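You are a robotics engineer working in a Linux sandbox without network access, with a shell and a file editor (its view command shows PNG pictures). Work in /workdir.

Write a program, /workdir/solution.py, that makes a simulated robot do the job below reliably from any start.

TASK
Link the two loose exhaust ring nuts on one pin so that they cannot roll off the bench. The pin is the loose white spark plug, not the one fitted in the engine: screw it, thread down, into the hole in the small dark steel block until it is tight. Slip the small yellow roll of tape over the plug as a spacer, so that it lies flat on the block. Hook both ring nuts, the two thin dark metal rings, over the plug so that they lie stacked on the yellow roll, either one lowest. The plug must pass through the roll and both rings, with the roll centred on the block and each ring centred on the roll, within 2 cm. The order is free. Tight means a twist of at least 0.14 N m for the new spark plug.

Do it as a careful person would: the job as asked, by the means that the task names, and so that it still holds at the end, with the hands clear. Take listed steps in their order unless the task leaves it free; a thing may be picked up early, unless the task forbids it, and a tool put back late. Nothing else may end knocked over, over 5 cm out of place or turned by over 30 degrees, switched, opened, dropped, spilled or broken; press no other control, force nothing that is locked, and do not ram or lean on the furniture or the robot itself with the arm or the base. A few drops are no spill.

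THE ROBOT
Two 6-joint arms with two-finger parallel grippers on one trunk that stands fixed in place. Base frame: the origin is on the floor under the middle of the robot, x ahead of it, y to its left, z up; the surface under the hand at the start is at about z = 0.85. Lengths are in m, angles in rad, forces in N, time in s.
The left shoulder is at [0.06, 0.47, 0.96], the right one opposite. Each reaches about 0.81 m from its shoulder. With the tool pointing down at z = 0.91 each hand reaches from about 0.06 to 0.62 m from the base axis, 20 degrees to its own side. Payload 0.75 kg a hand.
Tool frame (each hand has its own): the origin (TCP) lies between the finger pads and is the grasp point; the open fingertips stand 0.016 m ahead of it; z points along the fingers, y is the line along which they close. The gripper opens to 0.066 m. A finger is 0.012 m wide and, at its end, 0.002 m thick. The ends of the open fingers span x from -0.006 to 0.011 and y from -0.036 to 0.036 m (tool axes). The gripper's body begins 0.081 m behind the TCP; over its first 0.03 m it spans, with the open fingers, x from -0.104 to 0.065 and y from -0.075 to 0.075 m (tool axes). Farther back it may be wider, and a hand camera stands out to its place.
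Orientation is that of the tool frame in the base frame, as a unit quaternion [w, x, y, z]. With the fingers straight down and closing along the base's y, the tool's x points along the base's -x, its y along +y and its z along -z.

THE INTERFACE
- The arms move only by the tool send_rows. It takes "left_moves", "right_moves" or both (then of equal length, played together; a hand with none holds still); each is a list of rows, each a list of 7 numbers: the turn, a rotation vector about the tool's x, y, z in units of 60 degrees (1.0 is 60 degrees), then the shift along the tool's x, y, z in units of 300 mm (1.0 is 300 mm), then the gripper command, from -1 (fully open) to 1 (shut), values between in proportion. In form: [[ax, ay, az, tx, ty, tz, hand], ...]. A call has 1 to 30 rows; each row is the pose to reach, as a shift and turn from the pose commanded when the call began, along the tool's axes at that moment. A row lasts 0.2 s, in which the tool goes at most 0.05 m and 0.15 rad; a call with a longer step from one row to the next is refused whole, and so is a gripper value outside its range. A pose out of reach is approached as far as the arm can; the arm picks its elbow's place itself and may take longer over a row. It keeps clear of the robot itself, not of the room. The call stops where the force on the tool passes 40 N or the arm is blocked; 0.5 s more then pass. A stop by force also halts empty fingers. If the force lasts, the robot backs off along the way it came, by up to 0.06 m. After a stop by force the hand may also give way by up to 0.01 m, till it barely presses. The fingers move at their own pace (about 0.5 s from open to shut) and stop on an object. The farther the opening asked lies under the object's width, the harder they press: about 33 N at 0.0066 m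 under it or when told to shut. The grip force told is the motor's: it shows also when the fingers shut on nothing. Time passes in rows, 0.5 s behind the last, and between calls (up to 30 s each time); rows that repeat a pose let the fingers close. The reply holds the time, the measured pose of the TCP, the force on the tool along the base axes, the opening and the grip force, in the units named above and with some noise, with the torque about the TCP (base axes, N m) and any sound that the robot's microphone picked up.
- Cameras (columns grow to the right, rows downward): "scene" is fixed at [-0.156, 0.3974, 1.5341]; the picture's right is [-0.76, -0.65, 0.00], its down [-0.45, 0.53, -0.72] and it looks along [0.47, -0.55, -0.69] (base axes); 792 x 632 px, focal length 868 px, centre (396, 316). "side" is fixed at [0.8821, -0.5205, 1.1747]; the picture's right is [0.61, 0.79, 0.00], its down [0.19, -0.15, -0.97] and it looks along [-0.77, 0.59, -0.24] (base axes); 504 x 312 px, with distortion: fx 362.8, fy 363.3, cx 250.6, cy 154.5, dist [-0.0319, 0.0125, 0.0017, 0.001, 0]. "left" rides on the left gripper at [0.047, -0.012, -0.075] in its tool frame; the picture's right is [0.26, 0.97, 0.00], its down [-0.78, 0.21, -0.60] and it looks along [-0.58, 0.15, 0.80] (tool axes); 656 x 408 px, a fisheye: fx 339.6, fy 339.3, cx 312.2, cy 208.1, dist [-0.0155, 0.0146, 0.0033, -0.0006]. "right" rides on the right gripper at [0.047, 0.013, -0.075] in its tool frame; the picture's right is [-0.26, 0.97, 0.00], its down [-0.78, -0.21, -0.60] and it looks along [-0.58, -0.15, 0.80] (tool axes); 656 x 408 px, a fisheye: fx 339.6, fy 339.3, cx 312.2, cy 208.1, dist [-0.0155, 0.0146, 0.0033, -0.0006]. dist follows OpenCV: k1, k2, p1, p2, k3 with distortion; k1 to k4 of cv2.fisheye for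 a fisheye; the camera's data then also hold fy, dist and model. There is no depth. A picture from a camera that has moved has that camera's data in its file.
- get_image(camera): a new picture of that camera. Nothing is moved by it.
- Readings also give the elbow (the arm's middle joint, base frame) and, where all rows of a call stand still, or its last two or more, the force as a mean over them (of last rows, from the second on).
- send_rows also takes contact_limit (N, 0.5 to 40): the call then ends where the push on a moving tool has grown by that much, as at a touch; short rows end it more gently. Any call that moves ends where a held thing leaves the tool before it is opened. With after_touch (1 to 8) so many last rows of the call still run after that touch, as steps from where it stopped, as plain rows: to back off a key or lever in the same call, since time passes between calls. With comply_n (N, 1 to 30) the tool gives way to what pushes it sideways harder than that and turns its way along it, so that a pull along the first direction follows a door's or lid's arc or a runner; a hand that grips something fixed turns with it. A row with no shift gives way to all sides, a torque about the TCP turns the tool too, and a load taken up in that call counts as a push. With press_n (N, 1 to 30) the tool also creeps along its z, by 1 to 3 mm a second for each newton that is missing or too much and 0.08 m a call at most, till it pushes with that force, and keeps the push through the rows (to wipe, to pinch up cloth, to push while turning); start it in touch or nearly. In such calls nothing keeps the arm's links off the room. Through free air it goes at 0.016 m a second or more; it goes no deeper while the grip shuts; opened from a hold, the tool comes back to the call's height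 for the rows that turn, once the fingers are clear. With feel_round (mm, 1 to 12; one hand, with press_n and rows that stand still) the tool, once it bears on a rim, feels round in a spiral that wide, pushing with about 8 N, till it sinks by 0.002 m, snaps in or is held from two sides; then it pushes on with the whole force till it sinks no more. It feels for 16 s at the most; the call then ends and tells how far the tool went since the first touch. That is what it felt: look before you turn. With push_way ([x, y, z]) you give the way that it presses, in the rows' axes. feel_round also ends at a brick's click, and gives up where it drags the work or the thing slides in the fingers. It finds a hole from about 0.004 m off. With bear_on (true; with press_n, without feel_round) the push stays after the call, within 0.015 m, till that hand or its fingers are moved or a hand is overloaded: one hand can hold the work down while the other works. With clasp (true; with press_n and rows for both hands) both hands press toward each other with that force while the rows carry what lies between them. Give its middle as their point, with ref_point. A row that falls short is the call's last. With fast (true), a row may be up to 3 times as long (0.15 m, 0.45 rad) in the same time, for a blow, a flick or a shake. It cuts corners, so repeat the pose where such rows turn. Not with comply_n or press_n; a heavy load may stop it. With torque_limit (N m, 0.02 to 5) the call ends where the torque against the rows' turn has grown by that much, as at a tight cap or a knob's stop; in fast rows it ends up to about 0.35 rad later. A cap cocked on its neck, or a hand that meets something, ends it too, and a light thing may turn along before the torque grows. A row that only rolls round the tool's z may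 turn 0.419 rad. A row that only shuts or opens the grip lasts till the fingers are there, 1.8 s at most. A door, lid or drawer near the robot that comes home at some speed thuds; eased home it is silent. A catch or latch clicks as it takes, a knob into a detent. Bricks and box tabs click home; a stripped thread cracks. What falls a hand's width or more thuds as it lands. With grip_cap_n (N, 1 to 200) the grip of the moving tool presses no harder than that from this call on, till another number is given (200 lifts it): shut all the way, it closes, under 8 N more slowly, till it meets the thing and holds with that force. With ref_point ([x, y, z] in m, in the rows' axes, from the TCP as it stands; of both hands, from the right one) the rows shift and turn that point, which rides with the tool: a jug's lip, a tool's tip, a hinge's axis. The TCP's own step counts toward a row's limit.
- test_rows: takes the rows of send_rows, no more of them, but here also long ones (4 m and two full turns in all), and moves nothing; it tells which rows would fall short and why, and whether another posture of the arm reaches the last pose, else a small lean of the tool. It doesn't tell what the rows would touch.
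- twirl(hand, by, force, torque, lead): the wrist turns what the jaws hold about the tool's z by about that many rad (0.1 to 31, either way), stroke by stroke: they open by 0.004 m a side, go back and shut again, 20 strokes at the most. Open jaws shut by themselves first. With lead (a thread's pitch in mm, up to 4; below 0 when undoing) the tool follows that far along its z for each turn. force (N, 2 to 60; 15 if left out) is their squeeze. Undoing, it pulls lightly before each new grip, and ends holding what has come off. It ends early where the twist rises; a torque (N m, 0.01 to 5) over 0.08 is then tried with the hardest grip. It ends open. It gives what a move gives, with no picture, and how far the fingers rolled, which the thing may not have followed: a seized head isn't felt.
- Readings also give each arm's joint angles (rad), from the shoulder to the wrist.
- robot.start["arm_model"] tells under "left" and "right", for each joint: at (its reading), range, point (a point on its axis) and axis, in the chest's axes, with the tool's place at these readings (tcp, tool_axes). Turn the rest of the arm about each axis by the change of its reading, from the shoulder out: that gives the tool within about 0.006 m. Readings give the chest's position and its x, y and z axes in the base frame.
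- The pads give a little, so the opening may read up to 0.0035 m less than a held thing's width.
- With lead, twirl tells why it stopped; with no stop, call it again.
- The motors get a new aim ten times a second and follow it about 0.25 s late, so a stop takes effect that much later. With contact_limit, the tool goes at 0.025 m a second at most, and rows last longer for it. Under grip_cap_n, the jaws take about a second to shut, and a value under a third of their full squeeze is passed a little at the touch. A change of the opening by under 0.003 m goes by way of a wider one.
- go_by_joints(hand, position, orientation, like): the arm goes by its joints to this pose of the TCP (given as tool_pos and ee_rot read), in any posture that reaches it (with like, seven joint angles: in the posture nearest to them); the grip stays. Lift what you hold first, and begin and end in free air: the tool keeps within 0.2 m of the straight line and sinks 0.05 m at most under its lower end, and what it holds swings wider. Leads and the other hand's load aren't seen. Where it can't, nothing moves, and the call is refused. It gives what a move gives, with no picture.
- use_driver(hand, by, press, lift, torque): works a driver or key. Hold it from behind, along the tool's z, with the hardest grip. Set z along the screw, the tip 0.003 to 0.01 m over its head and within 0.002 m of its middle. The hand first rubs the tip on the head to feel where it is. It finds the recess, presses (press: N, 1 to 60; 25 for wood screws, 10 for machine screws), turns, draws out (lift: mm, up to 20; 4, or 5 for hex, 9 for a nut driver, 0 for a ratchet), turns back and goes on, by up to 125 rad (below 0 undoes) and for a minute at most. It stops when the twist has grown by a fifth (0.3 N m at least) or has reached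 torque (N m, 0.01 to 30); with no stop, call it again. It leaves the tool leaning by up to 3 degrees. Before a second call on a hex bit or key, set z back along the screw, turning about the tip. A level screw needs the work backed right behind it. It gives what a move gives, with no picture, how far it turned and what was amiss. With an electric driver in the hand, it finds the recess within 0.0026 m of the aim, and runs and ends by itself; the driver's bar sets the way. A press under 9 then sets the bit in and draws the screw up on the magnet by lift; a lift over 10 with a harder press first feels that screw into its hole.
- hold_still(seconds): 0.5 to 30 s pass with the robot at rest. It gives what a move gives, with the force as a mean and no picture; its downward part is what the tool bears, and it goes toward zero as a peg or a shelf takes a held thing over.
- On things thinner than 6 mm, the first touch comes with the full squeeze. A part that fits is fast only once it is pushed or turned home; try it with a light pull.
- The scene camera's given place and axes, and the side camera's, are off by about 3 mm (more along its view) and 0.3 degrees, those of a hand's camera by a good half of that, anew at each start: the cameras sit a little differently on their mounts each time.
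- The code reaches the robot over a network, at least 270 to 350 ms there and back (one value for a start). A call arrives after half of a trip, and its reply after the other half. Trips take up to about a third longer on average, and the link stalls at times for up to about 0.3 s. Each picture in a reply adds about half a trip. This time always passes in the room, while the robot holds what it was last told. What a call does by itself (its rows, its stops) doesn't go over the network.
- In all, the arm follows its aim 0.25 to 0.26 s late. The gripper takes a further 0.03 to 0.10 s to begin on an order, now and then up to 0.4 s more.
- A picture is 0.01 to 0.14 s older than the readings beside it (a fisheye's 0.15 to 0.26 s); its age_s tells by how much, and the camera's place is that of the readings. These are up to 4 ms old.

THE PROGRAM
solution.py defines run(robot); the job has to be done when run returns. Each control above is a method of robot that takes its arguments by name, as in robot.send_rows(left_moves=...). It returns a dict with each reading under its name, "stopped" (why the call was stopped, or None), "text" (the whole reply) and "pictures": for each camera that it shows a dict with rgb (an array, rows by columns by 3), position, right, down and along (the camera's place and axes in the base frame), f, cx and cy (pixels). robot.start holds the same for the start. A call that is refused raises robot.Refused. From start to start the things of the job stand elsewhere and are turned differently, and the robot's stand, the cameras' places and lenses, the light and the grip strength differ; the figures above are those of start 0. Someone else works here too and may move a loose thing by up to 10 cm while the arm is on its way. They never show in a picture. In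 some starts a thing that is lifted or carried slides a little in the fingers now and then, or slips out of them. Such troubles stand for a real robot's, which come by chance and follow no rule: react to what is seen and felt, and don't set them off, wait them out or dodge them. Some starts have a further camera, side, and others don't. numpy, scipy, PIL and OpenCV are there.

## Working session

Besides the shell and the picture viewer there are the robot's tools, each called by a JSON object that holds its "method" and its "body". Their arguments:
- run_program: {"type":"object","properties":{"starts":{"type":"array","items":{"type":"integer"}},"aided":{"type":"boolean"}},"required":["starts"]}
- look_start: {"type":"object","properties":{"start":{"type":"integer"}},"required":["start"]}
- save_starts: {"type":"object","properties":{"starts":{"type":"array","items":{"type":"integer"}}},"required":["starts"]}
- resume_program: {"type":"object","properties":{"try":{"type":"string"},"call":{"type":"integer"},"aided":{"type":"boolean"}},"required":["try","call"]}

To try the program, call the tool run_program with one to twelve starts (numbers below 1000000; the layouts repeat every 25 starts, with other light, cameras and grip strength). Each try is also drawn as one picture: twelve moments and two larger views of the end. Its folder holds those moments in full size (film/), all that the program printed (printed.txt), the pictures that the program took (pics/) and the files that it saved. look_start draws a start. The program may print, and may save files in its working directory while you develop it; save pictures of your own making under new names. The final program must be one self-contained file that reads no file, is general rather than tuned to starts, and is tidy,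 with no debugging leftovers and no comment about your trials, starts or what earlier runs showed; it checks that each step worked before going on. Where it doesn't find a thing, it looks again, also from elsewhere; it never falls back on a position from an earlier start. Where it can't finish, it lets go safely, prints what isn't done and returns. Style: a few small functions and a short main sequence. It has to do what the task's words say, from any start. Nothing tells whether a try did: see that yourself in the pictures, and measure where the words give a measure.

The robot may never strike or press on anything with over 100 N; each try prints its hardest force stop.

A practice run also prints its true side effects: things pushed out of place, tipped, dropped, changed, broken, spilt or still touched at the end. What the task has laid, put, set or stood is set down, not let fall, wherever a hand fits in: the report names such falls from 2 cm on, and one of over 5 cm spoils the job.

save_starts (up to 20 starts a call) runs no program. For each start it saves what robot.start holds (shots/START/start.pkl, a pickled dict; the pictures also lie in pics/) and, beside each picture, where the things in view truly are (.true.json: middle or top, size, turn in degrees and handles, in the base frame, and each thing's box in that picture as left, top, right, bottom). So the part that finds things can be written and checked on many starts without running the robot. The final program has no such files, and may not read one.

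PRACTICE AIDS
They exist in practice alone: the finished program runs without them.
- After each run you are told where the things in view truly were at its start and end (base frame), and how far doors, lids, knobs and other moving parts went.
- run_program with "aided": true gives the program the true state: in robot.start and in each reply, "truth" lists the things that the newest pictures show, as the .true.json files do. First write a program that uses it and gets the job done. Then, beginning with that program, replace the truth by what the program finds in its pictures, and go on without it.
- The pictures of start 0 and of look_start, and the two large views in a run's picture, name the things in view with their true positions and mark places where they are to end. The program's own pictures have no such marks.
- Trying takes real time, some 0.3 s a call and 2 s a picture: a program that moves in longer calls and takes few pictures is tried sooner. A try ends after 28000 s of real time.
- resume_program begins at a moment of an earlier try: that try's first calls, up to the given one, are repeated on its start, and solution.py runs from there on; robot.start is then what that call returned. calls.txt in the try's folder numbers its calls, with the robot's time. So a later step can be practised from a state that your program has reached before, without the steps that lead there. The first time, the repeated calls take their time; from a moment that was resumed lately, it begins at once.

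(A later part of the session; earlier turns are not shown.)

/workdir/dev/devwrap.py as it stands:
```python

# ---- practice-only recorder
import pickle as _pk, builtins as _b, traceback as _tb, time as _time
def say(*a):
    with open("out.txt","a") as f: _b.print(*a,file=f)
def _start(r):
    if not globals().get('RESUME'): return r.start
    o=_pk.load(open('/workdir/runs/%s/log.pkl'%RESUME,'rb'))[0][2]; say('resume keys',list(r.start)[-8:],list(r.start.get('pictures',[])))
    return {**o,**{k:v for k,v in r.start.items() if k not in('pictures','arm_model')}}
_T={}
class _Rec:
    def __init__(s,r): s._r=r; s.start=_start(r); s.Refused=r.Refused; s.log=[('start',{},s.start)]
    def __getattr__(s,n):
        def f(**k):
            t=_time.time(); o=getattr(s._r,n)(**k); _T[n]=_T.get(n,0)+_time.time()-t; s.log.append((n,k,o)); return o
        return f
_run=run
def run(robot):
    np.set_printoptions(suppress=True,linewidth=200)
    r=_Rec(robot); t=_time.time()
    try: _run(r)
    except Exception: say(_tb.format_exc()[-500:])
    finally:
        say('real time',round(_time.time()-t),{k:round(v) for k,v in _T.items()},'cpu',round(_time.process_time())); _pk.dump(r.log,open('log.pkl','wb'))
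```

```bash
cd /workdir/dev; ls; wc -l p1_core.py p2_see.py p3_map.py p4_plan.py p5_do.py dbg.py devwrap.py; cat mk.sh; cat p1_core.py
```

```text
an1.py
an10.py
an11.py
an12.py
an13.py
an14.py
an15.py
an16.py
an17.py
an18.py
an19.py
an2.py
an20.py
an21.py
an22.py
an23.py
an24.py
an25.py
an26.py
an27.py
an28.py
an29.py
an3.py
an30.py
an31.py
an32.py
an33.py
an34.py
an35.py
an36.py
an4.py
an40.py
an41.py
an42.py
an43.py
an44.py
an45.py
an46.py
an47.py
an48.py
an49.py
an5.py
an50.py
an51.py
an52.py
an53.py
an54.py
an55.py
an56.py
an57.py
an58.py
an59.py
an6.py
an60.py
an61.py
an62.py
an63.py
an64.py
an65.py
an66.py
an67.py
an68.py
an69.py
an7.py
an70.py
an71.py
an72.py
an73.py
an74.py
an75.py
an76.py
an77.py
an78.py
an79.py
an8.py
an80.py
an81.py
an9.py
ba.py
cache
cache_old
cal_0.21680_339.6.pkl
cal_0.22230_339.6.pkl
cal_0.22840_339.6.pkl
cal_0.22910_339.6.pkl
cal_0.23580_339.6.pkl
cal_0.24740_339.6.pkl
cal_0.25720_339.6.pkl
cal_0.34980_339.6.pkl
cam.py
crop.py
dbg.py
devwrap.py
e1.py
e2.py
e3.py
e4.py
e5.py
e6.py
e7.py
e8.py
ecommon.py
ed.py
explib.py
fr.pkl
fr1.py
fr2.py
fr3.py
hm
kin.py
lib.py
m1.png
m2.png
mk.sh
mont.py
o1.txt
o2.txt
p1_core.old
p1_core.py
p1_core.v19
p1_core.v21
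p2_see.old
p2_see.py
p2_see.v19
p2_see.v21
p3_map.py
p3_map.v19
p3_map.v21
p4_plan.old
p4_plan.py
p4_plan.v19
p4_plan.v21
p5_do.old
p5_do.py
p5_do.v19
p5_do.v21
pl.py
plugfeats.pkl
plugsets.pkl
plugviews.pkl
pts_006_start17.pkl
pts_008_start3.pkl
pts_015_start0.pkl
pts_015_start12.pkl
pts_015_start14.pkl
pts_015_start20.pkl
pts_015_start6.pkl
pts_015_start9.pkl
replay.py
sh.sh
t_release.py
true_005_start11.pkl
true_005_start17.pkl
true_28.pkl
true_3.pkl
truth.py
x.py
  332 p1_core.py
   94 p2_see.py
   53 p3_map.py
  227 p4_plan.py
  431 p5_do.py
   26 dbg.py
   24 devwrap.py
 1187 total
cd /workdir/dev; cat p1_core.py p2_see.py p3_map.py p4_plan.py p5_do.py dbg.py $1 devwrap.py > ../solution.py; python3 -m py_compile ../solution.py && echo built
import cv2
import numpy as np
from scipy import ndimage
from scipy.optimize import least_squares
from scipy.spatial.transform import Rotation

BENCH = 0.85
PAPER = BENCH + 0.0005
UP = np.array([0.0, 0.0, 1.0])
CELL = 0.006
ROOM = [np.arange(low, high, CELL) for low, high in ((0.21, 0.78), (-0.5, 0.5), (0.835, 1.17))]
JAW = 0.066
JOINTS = [0, 1, 3, 4, 5, 6]
FRICTION = np.array([2.0, 5.0, 7.0, 2.0, 3.0, 3.0]) * 1e-3
FRICTION_PER_REACH, SAG_PER_REACH = np.outer([0.028, 0.055], np.eye(6)[1])
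STIFFNESS = np.array([170.0, 270.0, 440.0, 50.0, 125.0, 15.0])
FINGER = np.array([[7, 0, 17], [-5, 0, 17], [7, 3, 17], [8, 45, -22], [-18, 8, -50], [22, 12, -50], [22, 45, -50],
                   [-25, 14, -75], [-25, 60, -75], [10, 14, -75]]) * 1e-3
BODY = [((-0.04, 0, 0.04), np.linspace(-0.075, 0.075, 5), (-0.081, -0.11)), ((-0.104, -0.07, 0.065), (-0.05, 0, 0.05), (-0.081, -0.15)),
        ((-0.04, 0.04), (-0.04, 0.04), (-0.19, -0.23))]
LEANS, HEADINGS = np.array([0, 10, 20, 30, 38, 45]), np.arange(-130, 131, 10)
BOWS = np.array([[0, 0, 0], [0, 0, 0.03], [-0.03, 0, 0.05], [-0.06, 0, 0.02], [-0.06, 0, 0.08], [-0.1, 0, 0.12]])
TOO_RISKY = 40
PITCH, SEAT, MOUTH = 0.00125, BENCH + 0.0075, BENCH + 0.02
PRESS, TIGHT = 15, 0.17
ATTEMPTS = 10
PARK = {"left": np.array([0.16, 0.36, 1.16]), "right": np.array([0.2, -0.4, 1.12])}
SURVEY = {"left": [(0.24, 0.27, 1.12, 0, 0), (0.28, 0.21, 1.11, 0, 0), (0.24, 0.15, 1.10, 0, 0), (0.28, 0.09, 1.08, 0, 0),
                   (0.24, 0.03, 1.07, 0, 0), (0.30, 0.04, 1.03, -45, 25), (0.29, 0.10, 1.05, -100, 0),
                   (0.29, -0.02, 1.04, -70, 10), (0.29, 0.10, 1.06, -40, -10), (0.26, 0.10, 1.07, 45, 0), (0.26, 0.12, 1.03, 0, 30)],
          "right": [(0.24, -0.34, 1.10, 0, 0), (0.29, -0.29, 1.10, 0, 0), (0.24, -0.23, 1.10, 0, 0), (0.29, -0.17, 1.09, 0, 0),
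                    (0.24, -0.11, 1.09, 0, 0), (0.27, -0.05, 1.07, 0, 0), (0.29, 0.0, 1.05, 75, 10), (0.31, -0.12, 1.03, 45, 25),
                    (0.31, -0.22, 1.03, 100, 0), (0.31, -0.22, 1.03, 40, -15), (0.31, -0.22, 1.03, -55, 0), (0.28, -0.24, 1.02, 0, 30),
                    (0.38, -0.18, 1.05, 15, 10), (0.40, -0.28, 1.05, 25, 10)]}
ERROR_SIZE = np.repeat([0.05, 0.008, 0.004, 0.003, 0.002], [6, 3, 3, 3, 3])


class Setback(Exception):
    """A step did not go as planned and has to be begun anew."""


# ---------------------------------------------------------------- geometry

def turn(vector):
    return Rotation.from_rotvec(vector).as_matrix()


def turn_vector(matrix):
    return Rotation.from_matrix(matrix).as_rotvec()


def unit(v):
    return v / np.linalg.norm(v, axis=-1, keepdims=True)


def apply(matrix, v):
    return (matrix @ v[..., None])[..., 0]


def attitude(heading, lean):
    """Tool axes for fingers that point down, leaning toward the heading (degrees)."""
    return Rotation.from_euler("ZY", np.stack(np.broadcast_arrays(heading, 180 - lean), -1), degrees=True).as_matrix()


def lying(heading, pitch):
    """Axes of a thing whose x points toward the heading and rises by the pitch (degrees)."""
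    return Rotation.from_euler("ZY", [heading, -pitch], degrees=True).as_matrix()


def bearing(direction):
    """The heading and the pitch of a direction (degrees)."""
    return np.degrees([np.arctan2(direction[1], direction[0]), np.arcsin(unit(direction)[2])])


# ---------------------------------------------------------------- arm

class Arm:
    """One arm, moved by where it truly is: its readings corrected by self.error."""

    def __init__(self, robot, side):
        self.robot, self.side, self.sign = robot, side, 1 if side == "left" else -1
        model = robot.start["arm_model"][side]
        chest = np.array(robot.start["chest position"])
        self.at, self.range, axes, points = (np.array(model[k])[JOINTS] for k in ("at", "range", "axis", "point"))
        self.axes, self.points, self.tcp = unit(axes), points + chest, model["tcp"] + chest
        self.tool = turn(turn_vector(np.transpose(model["tool_axes"])))
        self.shoulder = self.points[1]
        self.error = np.zeros(len(ERROR_SIZE))
        self.read(robot.start)
        self.command, self.bias, self.opening, self.rows, self.held = self.q.copy(), np.zeros(6), JAW, [], None
        axes, place = camera_frame(robot.start["pictures"][side])
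        self.mount = self.tool.T @ axes, self.tool.T @ (place - self.tcp)

    def chain(self, q, error):
        """Tool axes, TCP and Jacobian at joint readings q (one set or many)."""
        R = turn(error[9:12])
        t = self.shoulder - R @ self.shoulder + error[6:9]
        axes, points = [], []
        for k in range(6):
            axes.append(R @ self.axes[k])
            points.append(R @ self.points[k] + t)
            R = R @ turn(np.multiply.outer(q[..., k] + error[k] - self.at[k], self.axes[k]))
            t = points[k] - R @ self.points[k]
        p = R @ self.tcp + t
        columns = [np.concatenate(np.broadcast_arrays(a, np.cross(a, p - c)), -1) for a, c in zip(axes, points)]
        return R @ self.tool, p, np.stack(columns, -1)

    def pose(self, q=None):
        return self.chain(self.q if q is None else q, self.error)[:2]

    def nominal(self, q):
        return self.chain(q, 0 * self.error)[:2]

    def solve(self, R, p, q, error=None):
        """Joint readings near q that bring the tool to R, p (one pose or many)."""
        q = np.zeros(np.shape(p)[:-1] + (6,)) + q
        for _ in range(40):
            R1, p1, J = self.chain(q, self.error if error is None else error)
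            miss = np.concatenate([turn_vector(R @ R1.swapaxes(-1, -2)), p - p1], -1)
            if abs(miss).max() < 1e-5:
                break
            Jt = J.swapaxes(-1, -2)
            step = np.linalg.solve(Jt @ J + 1e-5 * np.eye(6), Jt @ miss[..., None])[..., 0]
            q = q + step / np.maximum(1, abs(step).max(-1, keepdims=True) / 0.4)
        return q

    def reach(self, R, p):
        """Joint readings for R, p in the arm's usual posture, with the wrist rolled by less than half a turn."""
        q = self.solve(R, p, self.at)
        q[..., 5] = (q[..., 5] + np.pi) % (2 * np.pi) - np.pi
        return q

    def read(self, reply):
        self.reply, self.gap = reply, reply[self.side + "_finger_gap"]
        q = np.array(reply[self.side + "_joint angles"])[JOINTS]
        _, p, J = self.chain(q, 0 * self.error)
        J = J[3:]
        self.q = q + J.T @ np.linalg.solve(J @ J.T + 0.02 * np.eye(3), reply[self.side + "_tool_pos"] - p)

    def slack(self, q):
        """How far each joint sags at q, how far friction lets it trail, and how far it yields to a newton from below."""
        reach = -self.chain(q, self.error)[2][5]
        return SAG_PER_REACH * reach, FRICTION + FRICTION_PER_REACH * abs(reach), reach / STIFFNESS

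    def plan(self, path, opening=None, press=0):
        """Add rows through joint positions. Commands lead each joint by its slack, and by a push downward."""
        if not self.rows:
            self.aim, self.way = self.q, np.zeros(6)
        self.opening = self.opening if opening is None else opening
        for target in path:
            going = abs(target - self.aim) > 1e-3
            self.way = np.where(going, np.sign(target - self.aim), self.way)
            self.aim = np.where(going, target, self.aim)
            sag, friction, give = self.slack(target)
            lead = np.where(self.way == 0, np.sign(press * give), self.way) * friction + press * give - sag + self.bias
            ends = np.array([self.rows[-1][0] if self.rows else self.command, np.clip(target + lead, *(self.range + [0.02, -0.02]).T)])
            R, p = self.nominal(ends)
            longest_turn = 0.4 if np.allclose(ends[0, :5], ends[1, :5], atol=1e-6) else 0.135
            steps = max(np.linalg.norm(p[1] - p[0]) / 0.04, np.linalg.norm(turn_vector(R[0].T @ R[1])) / longest_turn)
            self.rows += [(command, self.opening) for command in np.linspace(*ends, int(steps) + 2)[1:]]

    def go(self, free=True, squeeze=200):
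        """Send the planned rows. Moves in free air show what else the joints are off by."""
        rows, self.rows = self.rows, []
        for k in range(0, len(rows), 30):
            commands, openings = map(np.array, zip(*rows[k:k + 30]))
            R0, p0 = self.nominal(self.command)
            R, p = self.nominal(commands)
            moves = np.c_[turn_vector(R0.T @ R) / np.radians(60), (p - p0) @ R0 / 0.3, 1 - 2 * openings / JAW]
            self.read(self.robot.send_rows(**{self.side + "_moves": moves.tolist()}, grip_cap_n=squeeze))
            fault = self.reply["stopped"] or abs(commands[-1] - self.q).max() > 0.15 and "the arm has not followed"
            self.command = self.q.copy() if fault else commands[-1]
            if self.held and self.gap < self.held_gap - 0.004:
                name, self.held_gap, self.held = self.held.name, self.gap, self.held if self.gap > 0.005 else None
                raise Setback(f"the {name} has slipped {'in' if self.held else 'out of'} the fingers")
            if fault:
                raise Setback(fault)
        if free:
            sag, friction, _ = self.slack(self.q)
            offset = self.command - self.q + sag
            self.bias = np.where(self.way != 0, offset - self.way * friction, np.clip(self.bias, offset - friction, offset + friction))

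    def line(self, R, p, step=0.02):
        """Joint positions along the straight way to R, p from the end of the planned rows, with a rest at its end."""
        q = self.aim if self.rows else self.q
        R0, p0 = self.pose(q)
        w = turn_vector(R @ R0.T)
        share = np.linspace(0, 1, int(max(np.linalg.norm(p - p0) / step, np.linalg.norm(w) / 0.1)) + 2)[1:, None]
        path = self.solve(turn(w * share) @ R0, p0 + (p - p0) * share, q)
        return [*path, path[-1]]

    def move(self, R, p, step=0.02):
        self.plan(self.line(R, p, step))
        self.go()

    def miss(self, R, p):
        axes, place = self.pose()
        return max(np.linalg.norm((place - p) * [1, 1, 0.6]), np.linalg.norm(turn_vector(axes @ R.T)) / 12)

    def settle(self, R, p, within=0.001, step=0.02):
        """Move to R, p and correct what friction leaves, unless the hand already bears on something."""
        for tried in range(6):
            if self.miss(R, p) > within and (not tried or self.reply[self.side + "_wrist_force"][2] < 18):
                self.move(R, p, step)
        if self.miss(R, p) > within + 0.003:
            raise Setback("the hand is held up")

    def grip(self, opening, squeeze=200):
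        self.plan([self.q])
        self.plan([self.q], opening)
        self.go(False, squeeze)

    def look(self):
        return Shot(self, self.robot.get_image(camera=self.side)["pictures"][self.side])

    def camera(self, q, error):
        R, p, _ = self.chain(q, error)
        return R @ turn(error[12:15]) @ self.mount[0], p + R @ (self.mount[1] + error[15:18])


# ---------------------------------------------------------------- pictures

def camera_frame(picture):
    axes = np.column_stack([picture["right"], picture["down"], picture["along"]])
    return turn(turn_vector(axes)), np.array(picture["position"], float)


class Shot:
    """A picture from a hand's fisheye camera, with the place it was taken from."""

    def __init__(self, arm, picture):
        self.arm, self.rgb = arm, picture["rgb"]
        self.focal = np.float32([picture["f"], picture["fy"]])
        self.centre = np.float32([picture["cx"], picture["cy"]])
        self.dist = np.float32([*picture["dist"][::-1], 1])
        axes, place = camera_frame(picture)
        R = axes @ arm.mount[0].T
        self.q = arm.solve(R, place - R @ arm.mount[1], arm.q, 0 * arm.error)
        self.place()
        self.tone = np.log(cv2.GaussianBlur(self.rgb.astype(np.float32), (0, 0), 0.7) + 12)
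        R, p = arm.pose(self.q)
        for side in (1, -1):
            edges = np.linspace(FINGER[:, None], FINGER, 5).reshape(-1, 3) + [0, arm.gap / 2, 0]
            self.blank(p + edges * [1, side, 1] @ R.T)

    def blank(self, points):
        """Leave out the part of the picture that the points span."""
        cv2.fillPoly(self.tone, [cv2.convexHull(self.pixels(points).astype(np.int32))], (np.nan,) * 3)
        self.grey = self.tone.mean(-1)

    def place(self):
        self.R, self.p = self.arm.camera(self.q, self.arm.error)

    def pixels(self, points):
        x, y, z = (self.R.T @ (points - self.p).reshape(-1, 3).T).astype(np.float32)
        r = np.sqrt(x * x + y * y) + 1e-9
        angle = np.arctan2(r, z)
        scale = angle * np.polyval(self.dist, angle * angle) / r
        return np.stack([v * scale * f + c for v, f, c in zip((x, y), self.focal, self.centre)], -1).reshape(*points.shape[:-1], 2)

    def sample(self, image, points):
        return pick(image, self.pixels(points))


def pick(image, uv):
    """The image's values at the pixels uv; nan outside of it."""
    values = cv2.remap(image, uv.reshape(-1, *uv.shape[-2:]), None, cv2.INTER_LINEAR, borderValue=(np.nan,) * 4)
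    return values.reshape(uv.shape[:-1] + image.shape[2:])


def bench_grid(low, high, step, z):
    x, y = np.meshgrid(np.arange(low[0], high[0], step), np.arange(low[1], high[1], step))
    return np.stack([x, y, np.full_like(x, z)], -1)


# ---------------------------------------------------------------- calibration

def bench_marks(shot):
    """Spots of print on the white pages: their places, their rays in the camera, their looks."""
    step, low = 0.0008, shot.p[:2] - 0.3
    flat = shot.sample(shot.tone, bench_grid(low, low + 0.6, step, PAPER))
    flat = np.clip(np.nan_to_num(np.exp(flat.min(-1)) - 12), 0, 255).astype(np.uint8)
    white = cv2.dilate(flat, np.ones((9, 9))) > 0.7 * np.percentile(flat, 99)
    white = cv2.morphologyEx(white.astype(np.uint8), cv2.MORPH_OPEN, np.ones((41, 41)))
    sift = cv2.SIFT_create(1500, contrastThreshold=0.01)
    unturned = {k.pt: cv2.KeyPoint(*k.pt, k.size, 0, 0, k.octave) for k in sift.detect(flat, white)}
    keys, looks = sift.compute(flat, list(unturned.values()))
    places = np.array([[*(low + step * np.array(k.pt)), PAPER] for k in keys]).reshape(-1, 3)
    return places, unit((places - shot.p) @ shot.R), looks


def common_marks(a, b):
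    """The rays, in each of two pictures, of the marks that both show flat on the bench."""
    near = (np.linalg.norm(a[0][:, None] - b[0], axis=-1) < 0.08).astype(np.uint8)
    pairs = [pair for pair in cv2.BFMatcher().knnMatch(a[2], b[2], 2, near) if len(pair) == 2] if near.any() else []
    i, j = np.array([(m.queryIdx, m.trainIdx) for m, n in pairs if m.distance < 0.8 * n.distance], int).reshape(-1, 2).T
    flat = cv2.findHomography(a[0][i, :2], b[0][j, :2], cv2.RANSAC, 0.001)[1] if len(i) > 15 else None
    keep = np.flatnonzero(flat) if flat is not None and flat.sum() > 15 else np.zeros(0, int)
    keep = keep[::len(keep) // 50 + 1]
    return a[1][i[keep]], b[1][j[keep]]


def calibrate(arms, shots):
    """Fit the arms' errors so that all pictures agree on the bench."""
    marks = [bench_marks(s) for s in shots]
    links = [(i, j, *common_marks(marks[i], marks[j])) for i in range(len(shots)) for j in range(i)]
    if sum(shots[i].arm is not shots[j].arm and len(rays) > 0 for i, j, rays, _ in links) < 3:
        raise Setback("the two hands' pictures have too little in common")
    first, second = (np.concatenate([np.full(len(link[2]), link[k]) for link in links]) for k in (0, 1))
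    ray1, ray2 = (np.concatenate([link[k] for link in links]) for k in (2, 3))
    joints = np.array([s.q for s in shots])

    def misfit(x):
        R, p = np.zeros((len(shots), 3, 3)), np.zeros((len(shots), 3))
        for arm, error in zip(arms, x.reshape(len(arms), -1) * ERROR_SIZE):
            own = np.array([s.arm is arm for s in shots])
            R[own], p[own] = arm.camera(joints[own], error)
        ray = apply(R[first], ray1)
        mark = p[first] + ray * ((PAPER - p[first, 2]) / ray[:, 2])[:, None]
        return (unit(mark - p[second]) - apply(R[second], ray2)) * shots[0].focal[0]

    x = np.concatenate([arm.error / ERROR_SIZE for arm in arms])
    for scale in (20, 3, 1, 0.6, 0.6):
        weight = 1 / np.sqrt(1 + (misfit(x) ** 2).sum(1, keepdims=True) / scale ** 2)
        x = least_squares(lambda x: np.r_[(misfit(x) * weight).ravel(), x], x, max_nfev=3).x
    say("calibrated", np.median(np.linalg.norm(misfit(x), axis=1)), "cross", sum(shots[i].arm is not shots[j].arm and len(rays) > 0 for i, j, rays, _ in links))
    if np.median(np.linalg.norm(misfit(x), axis=1)) > 1:
        raise Setback("the pictures of the bench don't agree")
    for arm, error in zip(arms, x.reshape(len(arms), -1) * ERROR_SIZE):
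        arm.error = error
    for shot in shots:
        shot.place()
```

```bash
cd /workdir/dev; cat p5_do.py
```

```text
# ---------------------------------------------------------------- looking

def fly(job, arm, R, p):
    """Go to a pose high above the bench: straight, as long as there is no map to go by."""
    if job.room is None:
        arm.move(R, p, 0.035)
    else:
        travel(job, arm, R, p, JAW)


def park(job, arm):
    if np.linalg.norm(arm.pose()[1] - PARK[arm.side]) > 0.04:
        fly(job, arm, attitude(0, 0), PARK[arm.side])


def take_turn(job, arm):
    for other in job.arms:
        if other is not arm:
            park(job, other)


def survey(job, shift):
    """Pictures of the bench from many sides, by one hand after the other."""
    shots = []
    for arm in job.arms:
        take_turn(job, arm)
        for *place, heading, lean in SURVEY[arm.side]:
            fly(job, arm, attitude(heading, lean), np.add(place, shift))
            shots.append(arm.look())
    return shots


def spot(thing, shots, *searches):
    """Make each search for a thing and keep the best find, if it is a sure one; tells whether it was."""
    finds = [search(thing.shape, shots, *where) for where in searches]
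    say("  search", thing.name, [(np.round(p, 4), np.round(bearing(R[:, 0])), round(score, 2)) for R, p, score in finds])
    R, p, score = max(finds, key=lambda find: find[2])
    if score > thing.sure:
        thing.R, thing.p = R, p
    return score > thing.sure


def spot_block(job, shots):
    """Find the block by its hole, or else by the plug that stands in it."""
    plug = job.plug
    if job.tight or not spot(job.block, shots, (job.places, [BENCH])):
        spot(plug, shots, (job.places, [SEAT] if job.tight else np.linspace(BENCH, MOUTH, 6)))
    job.inserted = plug.p is not None and plug.p[2] > SEAT - 0.003
    if job.inserted:
        plug.p[2] = np.clip(plug.p[2] - PITCH, SEAT, MOUTH)
        job.follow_plug()
    elif job.tight or job.block.p is None:
        raise Setback("the block is not to be seen")


def spot_plug(job, shots):
    """Find the loose plug where it stands, or where it lies or leans near the block."""
    near, on_block = job.places_round(job.block, 0.08), [BENCH + job.block.height]
    if not (spot(job.plug, shots, (job.places, [BENCH]), (near, on_block)) or
            spot(job.fallen, shots, (job.places_round(job.block, 0.27, job.rings), [BENCH], [5]), (near, on_block, [5]),
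                 (near, [BENCH + 0.007, BENCH + 0.011], [-20, 25]))):
        raise Setback("the plug is not to be seen")


def spot_hoop(job, thing, shots):
    """Find the tape or a ring: flat on the bench, or fallen onto or against another thing."""
    if not spot(thing, shots, (job.places_off(job.known()), [BENCH])):
        near = np.unique(np.vstack([job.places_round(other, other.radius + 0.035, [job.block]) for other in job.known()]), axis=0)
        flat = near, [BENCH + other.height for other in (job.block, job.tape, job.rings[0])]
        spot(thing, shots, flat, *((near, BENCH + thing.radius * np.sin(np.radians([pitch - 4, pitch + 4])), [pitch]) for pitch in (16, 32, 48)))


def spot_things(job, shots):
    for thing in job.things[1:]:
        thing.p = None
    spot_block(job, shots)
    for thing in (job.tape, *job.rings):
        if thing not in job.stack:
            spot_hoop(job, thing, shots)
    if not job.inserted:
        spot_plug(job, shots)


def take_stock(job, attempt):
    """Find the things, at each attempt from other places. The first pictures also calibrate the arms and give the map."""
    shots = survey(job, 0.02 * np.array([np.cos(2 * attempt) - 1, np.sin(2 * attempt), 0]))
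    if job.room is not None:
        return spot_things(job, shots)
    calibrate(job.arms, shots)
    heights, seen = height_map([surface_points(shot, shots) for shot in shots])
    job.places = open_places(heights, seen)
    spot_things(job, shots)
    job.map_room(heights)
    job.plug_home = (job.fallen if job.plug.p is None else job.plug).p[:2].copy()


def confirm(job, thing, shots):
    """Find a thing anew in close pictures; tells whether it still is about where it was."""
    pitches = [bearing(thing.R[:, 0])[1]] * int(thing.askew())
    near = fit(thing.shape, shots, thing.R, thing.p, (0.003, 0.003, 0), (0, 0, 0.07 * len(pitches)))
    far = search(thing.shape, shots, job.places_round(thing, 0.12, job.rings if thing in job.rings else []), [thing.p[2]], pitches)
    moved = far[2] > max(near[2] + 0.1, 0.85 * thing.sure)
    say("  confirm", thing.name, np.round((near[1] - thing.p) * 1e3, 1), "%.2f" % near[2], "far", np.round((far[1] - thing.p) * 1e3), "%.2f" % far[2], "MOVED" * int(moved))
    if near[2] < 0.6 * thing.sure and not moved:
        raise Setback(f"the {thing.name} is not where it was")
    thing.R, thing.p, _ = far if moved else near
    return not moved


def see_stack(job, arm):
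    """Find the plug in the block anew, at a slant from two sides; tells the pictures."""
    for _ in range(3):
        R, costs = rate(job, arm, job.block.p, lambda R: [viewing_station(R, job, arm)], arm.gap)
        views, shots = safest(sweeps(R, costs, {6: 0, 3: 6}), "look at the block"), []
        for axes in sorted(views, key=lambda axes: -np.trace(axes.T @ arm.pose()[0])):
            travel(job, arm, axes, viewing_station(axes, job, arm))
            shots.append(glance(arm))
        stayed = confirm(job, job.plug, shots)
        job.follow_plug()
        if stayed:
            return shots
    raise Setback("the block keeps moving")


def glance(arm):
    """Take a picture, see in it how a held thing sits in the fingers now, and leave that thing out of it."""
    shot = arm.look()
    if arm.held:
        check_hold(arm, shot)
        R, p = arm.pose(shot.q)
        rims = np.vstack([arcs(arm.held.radius + 0.001, height, 4) for height in (0, arm.held.height)]).reshape(-1, 3)
        shot.blank(p + (arm.held_p + rims @ arm.held_R.T) @ R.T)
    return shot


def check_hold(arm, shot):
    thing, (R, p) = arm.held, arm.pose(shot.q)
    start = thing.shape, [shot], R @ arm.held_R, p + R @ arm.held_p
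    level = np.column_stack([np.cross(R[:, 1], UP), R[:, 1], UP])
    still = fit(*start, (0.0007, 0.0004, 0.0003), (0.01, 0.01, 0), level, thing.hold)
    slid = fit(*start, (0.001, 0.0004, 0.004), (0.01, 0.03, 0), level, thing.hold)
    say("  hold", *[[np.round((R.T @ (f[1] - p) - arm.held_p) * 1e3, 1), np.round(np.degrees(np.cross(arm.held_R[:, 2], R.T @ f[0][:, 2]))), round(f[2], 2)] for f in (still, slid)], arm.gap)
    axes, foot, _ = slid if slid[2] > still[2] + 0.08 else still
    arm.held_R, arm.held_p = R.T @ axes, R.T @ (foot - p)


# ---------------------------------------------------------------- carrying

def upright(arm, R, foot):
    """The tool pose, near the axes R, in which the held thing stands upright at foot."""
    axis = R @ arm.held_R[:, 2]
    R = turn(np.cross(axis, UP) / np.sinc(np.arccos(min(axis[2], 1)) / np.pi)) @ R
    return R, foot - R @ arm.held_p


def foot_of(arm):
    R, p = arm.pose()
    return p + R @ arm.held_p


def pick_up(job, thing, options=grips):
    """Take a thing with the safest of the grips; tells the arm, and how that grip is to put it down."""
    for _ in range(3):
        arm, R, placing = safest(options(job, thing), f"take the {thing.name}")
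        take_turn(job, arm)
        travel(job, arm, R, taking_stations(R, thing, thing.p)[0], thing.opening)
        if confirm(job, thing, [arm.look()]):
            break
    else:
        raise Setback(f"the {thing.name} keeps moving")
    look, short, grip = taking_stations(R, thing, thing.p)
    arm.settle(R, short, 0.002)
    arm.settle(R, grip, step=0.01)
    arm.grip(0)
    rep(arm, R, grip, "  gripped")
    if abs(arm.gap - thing.width) > 0.004:
        raise Setback(f"the fingers have missed the {thing.name}")
    axes, p = arm.pose()
    arm.held, arm.held_R, arm.held_p = thing, axes.T @ thing.R, axes.T @ (thing.p - p) * [1, 0, 1]
    arm.held_gap, arm.origin = arm.gap, (R, thing.p)
    arm.plan(arm.line(R, grip + 0.02 * UP)[:-1])
    arm.move(R, look)
    return arm, placing


def placing_axes(job, arm, lean):
    R, costs = rate_placing(job, arm, arm.held, lean)
    return safest(zip(costs[0], R[0]), f"bring the {arm.held.name} to the block")[0]


def press_down(arm, R, foot, press, wobble=0):
    """Press the held thing onto foot, circling wider and wider up to wobble; tells how far above foot it stays."""
    R, p = upright(arm, R, foot - 0.002 * UP)
    path = arm.line(R, p, 0.003)
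    arm.plan(path[:-1])
    if wobble:
        angles = np.arange(1, 25) * np.pi / 4
        circles = np.c_[np.cos(angles), np.sin(angles), 0 * angles] * wobble * np.minimum(1, angles[:, None] / (4 * np.pi))
        arm.plan(arm.solve(R, p + circles, path[-1]), press=press)
    arm.plan(path[-1:] * 2, press=press)
    arm.go(free=False)
    say("  pressed", np.round((foot_of(arm) - foot) * 1e3, 2), wobble, arm.reply[arm.side + "_wrist_force"])
    return foot_of(arm)[2] - foot[2]


def let_go(arm, opening):
    """Ease the grip, so that the pads don't flick the thing, open the fingers and draw them back."""
    R, p = arm.pose()
    arm.held = None
    arm.grip(0, squeeze=1.5)
    arm.grip(opening, squeeze=1.5)
    arm.move(R, p - 0.06 * R[:, 2])


def put_back(job, arm):
    """Lower the held thing to its origin step by step till it bears, as it may hang lower than it seems."""
    thing, (R, foot) = arm.held, arm.origin
    travel(job, arm, *upright(arm, R, foot + 0.05 * UP))
    glance(arm)
    arm.settle(*upright(arm, R, foot + 0.045 * UP), 0.002)
    for height in np.arange(0.04, -0.012, -0.005):
        if press_down(arm, R, foot + height * UP, 4) > 0.001:
            break
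    thing.R, thing.p = upright(arm, R, foot)[0] @ arm.held_R, foot
    let_go(arm, thing.opening)


def clear_hands(job):
    """Bring both hands away from the work, empty."""
    for arm in job.arms:
        arm.rows = []
        R, p = arm.pose()
        if p[2] < BENCH + 0.1:
            if not arm.held:
                arm.grip(np.clip(arm.gap + 0.015, 0.04, JAW))
            arm.move(R, np.r_[p[:2], BENCH + 0.11], 0.015)
        if arm.held:
            put_back(job, arm)
    for arm in sorted(job.arms, key=lambda arm: arm.pose()[1][2]):
        park(job, arm)


# ---------------------------------------------------------------- the plug

def stand_up(job):
    """Stand the fallen plug on a clear place. Where it lies awkwardly for that, it is first laid down there."""
    plug, fallen = job.plug, job.fallen
    if min(grip[0] for grip in righting_grips(job, fallen)) > 12:
        arm, R = pick_up(job, fallen, laying_grips)
        arm.origin = R, job.clearing()
        put_back(job, arm)
    arm, R = pick_up(job, fallen, righting_grips)
    arm.held_R, arm.held_p = arm.held_R @ TOPPLED, arm.held_p + arm.held_R @ LYING_PLUG.foot
    arm.held, arm.origin, fallen.p = plug, (R, job.clearing()), None
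    put_back(job, arm)


def insert_plug(job):
    """Stand the plug in the block's hole, where it sinks a little lower than on the block's face."""
    arm, lean = pick_up(job, job.plug)
    for _ in range(3):
        R = placing_axes(job, arm, lean)
        travel(job, arm, R, placing_stations(R, job, arm, job.plug)[0])
        if confirm(job, job.block, [glance(arm)]):
            break
    else:
        raise Setback("the block keeps moving")
    beside = job.top() + 0.018 * unit((foot_of(arm) - job.top()) * [1, 1, 0])
    arm.settle(*upright(arm, R, beside + 0.005 * UP), 0.002)
    for _ in range(2):
        arm.held_p -= press_down(arm, R, beside, 7) * arm.pose()[0][2]
    arm.move(*upright(arm, R, beside + 0.005 * UP))
    arm.settle(*upright(arm, R, job.top() + 0.003 * UP), 0.0007)
    say("  over hole", np.round((foot_of(arm) - job.top()) * 1e3, 2)); truth(arm)
    if not any(press_down(arm, R, job.top(), 7, wobble) < -0.0009 for wobble in (0, 0.003, 0.005)):
        raise Setback("the plug has not found the hole")
    truth(arm)
    job.inserted, job.plug.p = True, np.r_[foot_of(arm)[:2], MOUTH]
    job.follow_plug()
    let_go(arm, job.plug.opening)


def swing(job, arm, R, span):
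    """Joint positions, 15 degrees apart, that turn the tool from the axes R clockwise about the plug."""
    angles = np.linspace(0, span, round(span / np.radians(15)) + 1)
    axes = turn(-np.outer(angles, UP)) @ R
    places = grip_place(axes, job.plug, job.plug.p)
    first = arm.reach(R, places[0])
    clockwise = -np.sign(arm.chain(first, arm.error)[2][2]) * np.eye(6)[5]
    return first + np.outer(angles, clockwise) if R[2, 2] < -0.999 else arm.solve(axes, places, first)


def pivot(before, after):
    """The upright axis about which the fingertips have turned between two poses of the tool."""
    start, end = (p[:2] + 0.012 * R[:2, 2] for R, p in (before, after))
    spin = turn(turn_vector(after[0] @ before[0].T) * UP)[:2, :2]
    return np.linalg.solve(np.eye(2) - spin, end - spin @ start)


def stroke(job, arm, path, stepwise):
    """Grip the plug and turn it along the path, pressing so that the block stays; tells the twist at each stop."""
    arm.grip(0)
    path, gripped = path + arm.q - path[0], arm.pose()
    arm.plan(path[:1], press=PRESS)
    for step in range(1, len(path)) if stepwise else [len(path) - 1]:
        if abs(arm.gap - job.plug.width) > 0.003:
            raise Setback("the fingers have missed the plug's flats")
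        arm.plan(path[step if stepwise else 1:step + 1], press=PRESS)
        arm.go(free=False)
        say("   stroke t", arm.reply["t"], "z %.1f" % ((job.plug.p[2] - SEAT) * 1e3), arm.reply[arm.side + "_wrist_torque"][2], arm.gap, np.round((arm.pose()[1] - arm.pose(path[step])[1]) * 1e3, 1), arm.reply[arm.side + "_wrist_force"])
        yield step, arm.reply[arm.side + "_wrist_torque"][2]
    say("   pivot", np.round((pivot(gripped, arm.pose()) - job.plug.p[:2]) * 1e3, 1), np.round(job.plug.p[:2], 4), [(t['centre'], t['yaw']) for t in arm.reply.get('truth', []) if t['name'] == 'spark plug stand'])
    job.plug.p[:2] += 0.5 * (pivot(gripped, arm.pose()) - job.plug.p[:2])


def turn_until_tight(job, arm, R, span):
    """Stroke after stroke, the first and last ones in steps, till the twist has twice been TIGHT above that step's usual."""
    plug, usual, high = job.plug, {}, 0
    for count in range(round(14 * 2 * np.pi / span)):
        arm.settle(R, grip_place(R, plug, plug.p), 0.002)
        stepwise = count < 2 or high > 0 or plug.p[2] < SEAT + 1.2 * PITCH
        for step, twist in stroke(job, arm, swing(job, arm, R, span), stepwise):
            if twist > max(np.median(usual.get(step, 0.12)), 0.08) + TIGHT:
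                high += 1
            else:
                high = max(0, high - 0.25)
                usual.setdefault(step, []).append(twist)
            if high > 1:
                return
        plug.p[2] = max(SEAT, plug.p[2] - PITCH * span / (2 * np.pi))
        path = swing(job, arm, R, span)
        arm.plan([arm.q])
        arm.plan([arm.q], 0.034)
        arm.plan([*path[-2::-1], path[0]])
        arm.go()
    raise Setback("the plug does not get tight")


def screw_plug(job):
    plug = job.plug
    arm = safest(turning_sweeps(job), "turn the plug")[0]
    take_turn(job, arm)
    see_stack(job, arm)
    first, last = safest(((cost, *ends) for cost, own, *ends in turning_sweeps(job) if own is arm), "turn the plug")
    travel(job, arm, first, grip_place(first, plug, plug.p + 0.055 * UP), plug.opening)
    arm.settle(first, grip_place(first, plug, plug.p), step=0.015)
    turn_until_tight(job, arm, first, np.linalg.norm(turn_vector(first @ last.T)))
    truth(arm)
    let_go(arm, plug.opening)
    seat = fit(plug.shape, see_stack(job, arm), plug.R, plug.p, (0.002, 0.002, 0.002))[1]
    say("  seat %.1f" % ((seat[2] - SEAT) * 1e3))
    if seat[2] > SEAT + 0.004:
        raise Setback("the plug is not down on its seat")
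    job.tight, plug.p[2] = True, SEAT


# ---------------------------------------------------------------- the stack

def slip_over(job, thing):
    """Bring a thing over the plug and lay it on what is there; tells the arm."""
    arm, lean = pick_up(job, thing)
    see_stack(job, arm)
    R = placing_axes(job, arm, lean)
    travel(job, arm, *upright(arm, R, job.block.p + 0.1 * UP))
    glance(arm)
    arm.settle(*upright(arm, R, job.block.p + 0.088 * UP), 0.002); truth(arm)
    arm.settle(*upright(arm, R, job.top() + 0.02 * UP), 0.0015)
    arm.settle(*upright(arm, R, job.top() + 0.001 * UP), 0.0012, 0.008); truth(arm)
    thing.p = foot_of(arm)
    let_go(arm, thing.opening)
    return arm


def stack(job, thing):
    """Add a thing to the stack, unless it has fallen onto it, and see that it lies there flat and centred."""
    if thing.p is None:
        arm = safest(turning_sweeps(job), "look at the block")[0]
        take_turn(job, arm)
    else:
        arm = slip_over(job, thing)
    shots = see_stack(job, arm)
    R, p, score = fit(thing.shape, shots, np.eye(3), job.top(), (0.003, 0.003, 0.0005))
    say("  stacked", np.round((p - job.top()) * 1e3, 1), "%.2f" % score, "next level %.2f" % fit(RING, shots, np.eye(3), job.top() + thing.height * UP, (0.003, 0.003, 0.0005))[2])
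    if score < 0.6 * thing.sure or np.linalg.norm(p - job.top()) > 0.012:
        raise Setback(f"the {thing.name} does not lie on the stack")
    job.stack.append(thing)
    job.follow_plug()


def next_ring(job):
    """Of the rings not yet stacked, one that is nowhere on the bench, or else the one that is easiest to take."""
    loose = [ring for ring in job.rings if ring not in job.stack]
    return min(loose, key=lambda ring: 0 if ring.p is None else min(grip[0] for grip in grips(job, ring)))


# ---------------------------------------------------------------- the job

def work(job):
    if job.fallen.p is not None:
        stand_up(job)
    if not job.inserted:
        insert_plug(job)
    if not job.tight:
        screw_plug(job)
    if job.tape not in job.stack:
        stack(job, job.tape)
    while len(job.stack) < 4:
        stack(job, next_ring(job))


def run(robot):
    job = Job(robot)
    for attempt in range(ATTEMPTS):
        try:
            if attempt:
                clear_hands(job)
            stock(job, attempt)
            work(job)
            break
        except (Setback, robot.Refused) as setback:
            say("SETBACK", setback)
            print("Setback:", setback)
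    try:
        clear_hands(job)
    except (Setback, robot.Refused) as setback:
        print("The hands may not be clear:", setback)
    steps = {"the plug is not tight in the block": job.tight, "the tape is not on the block": job.tape in job.stack,
             "the rings are not both on the tape": len(job.stack) == 4}
    print("Done." if all(steps.values()) else "Not done: " + "; ".join(step for step, done in steps.items() if not done))
```

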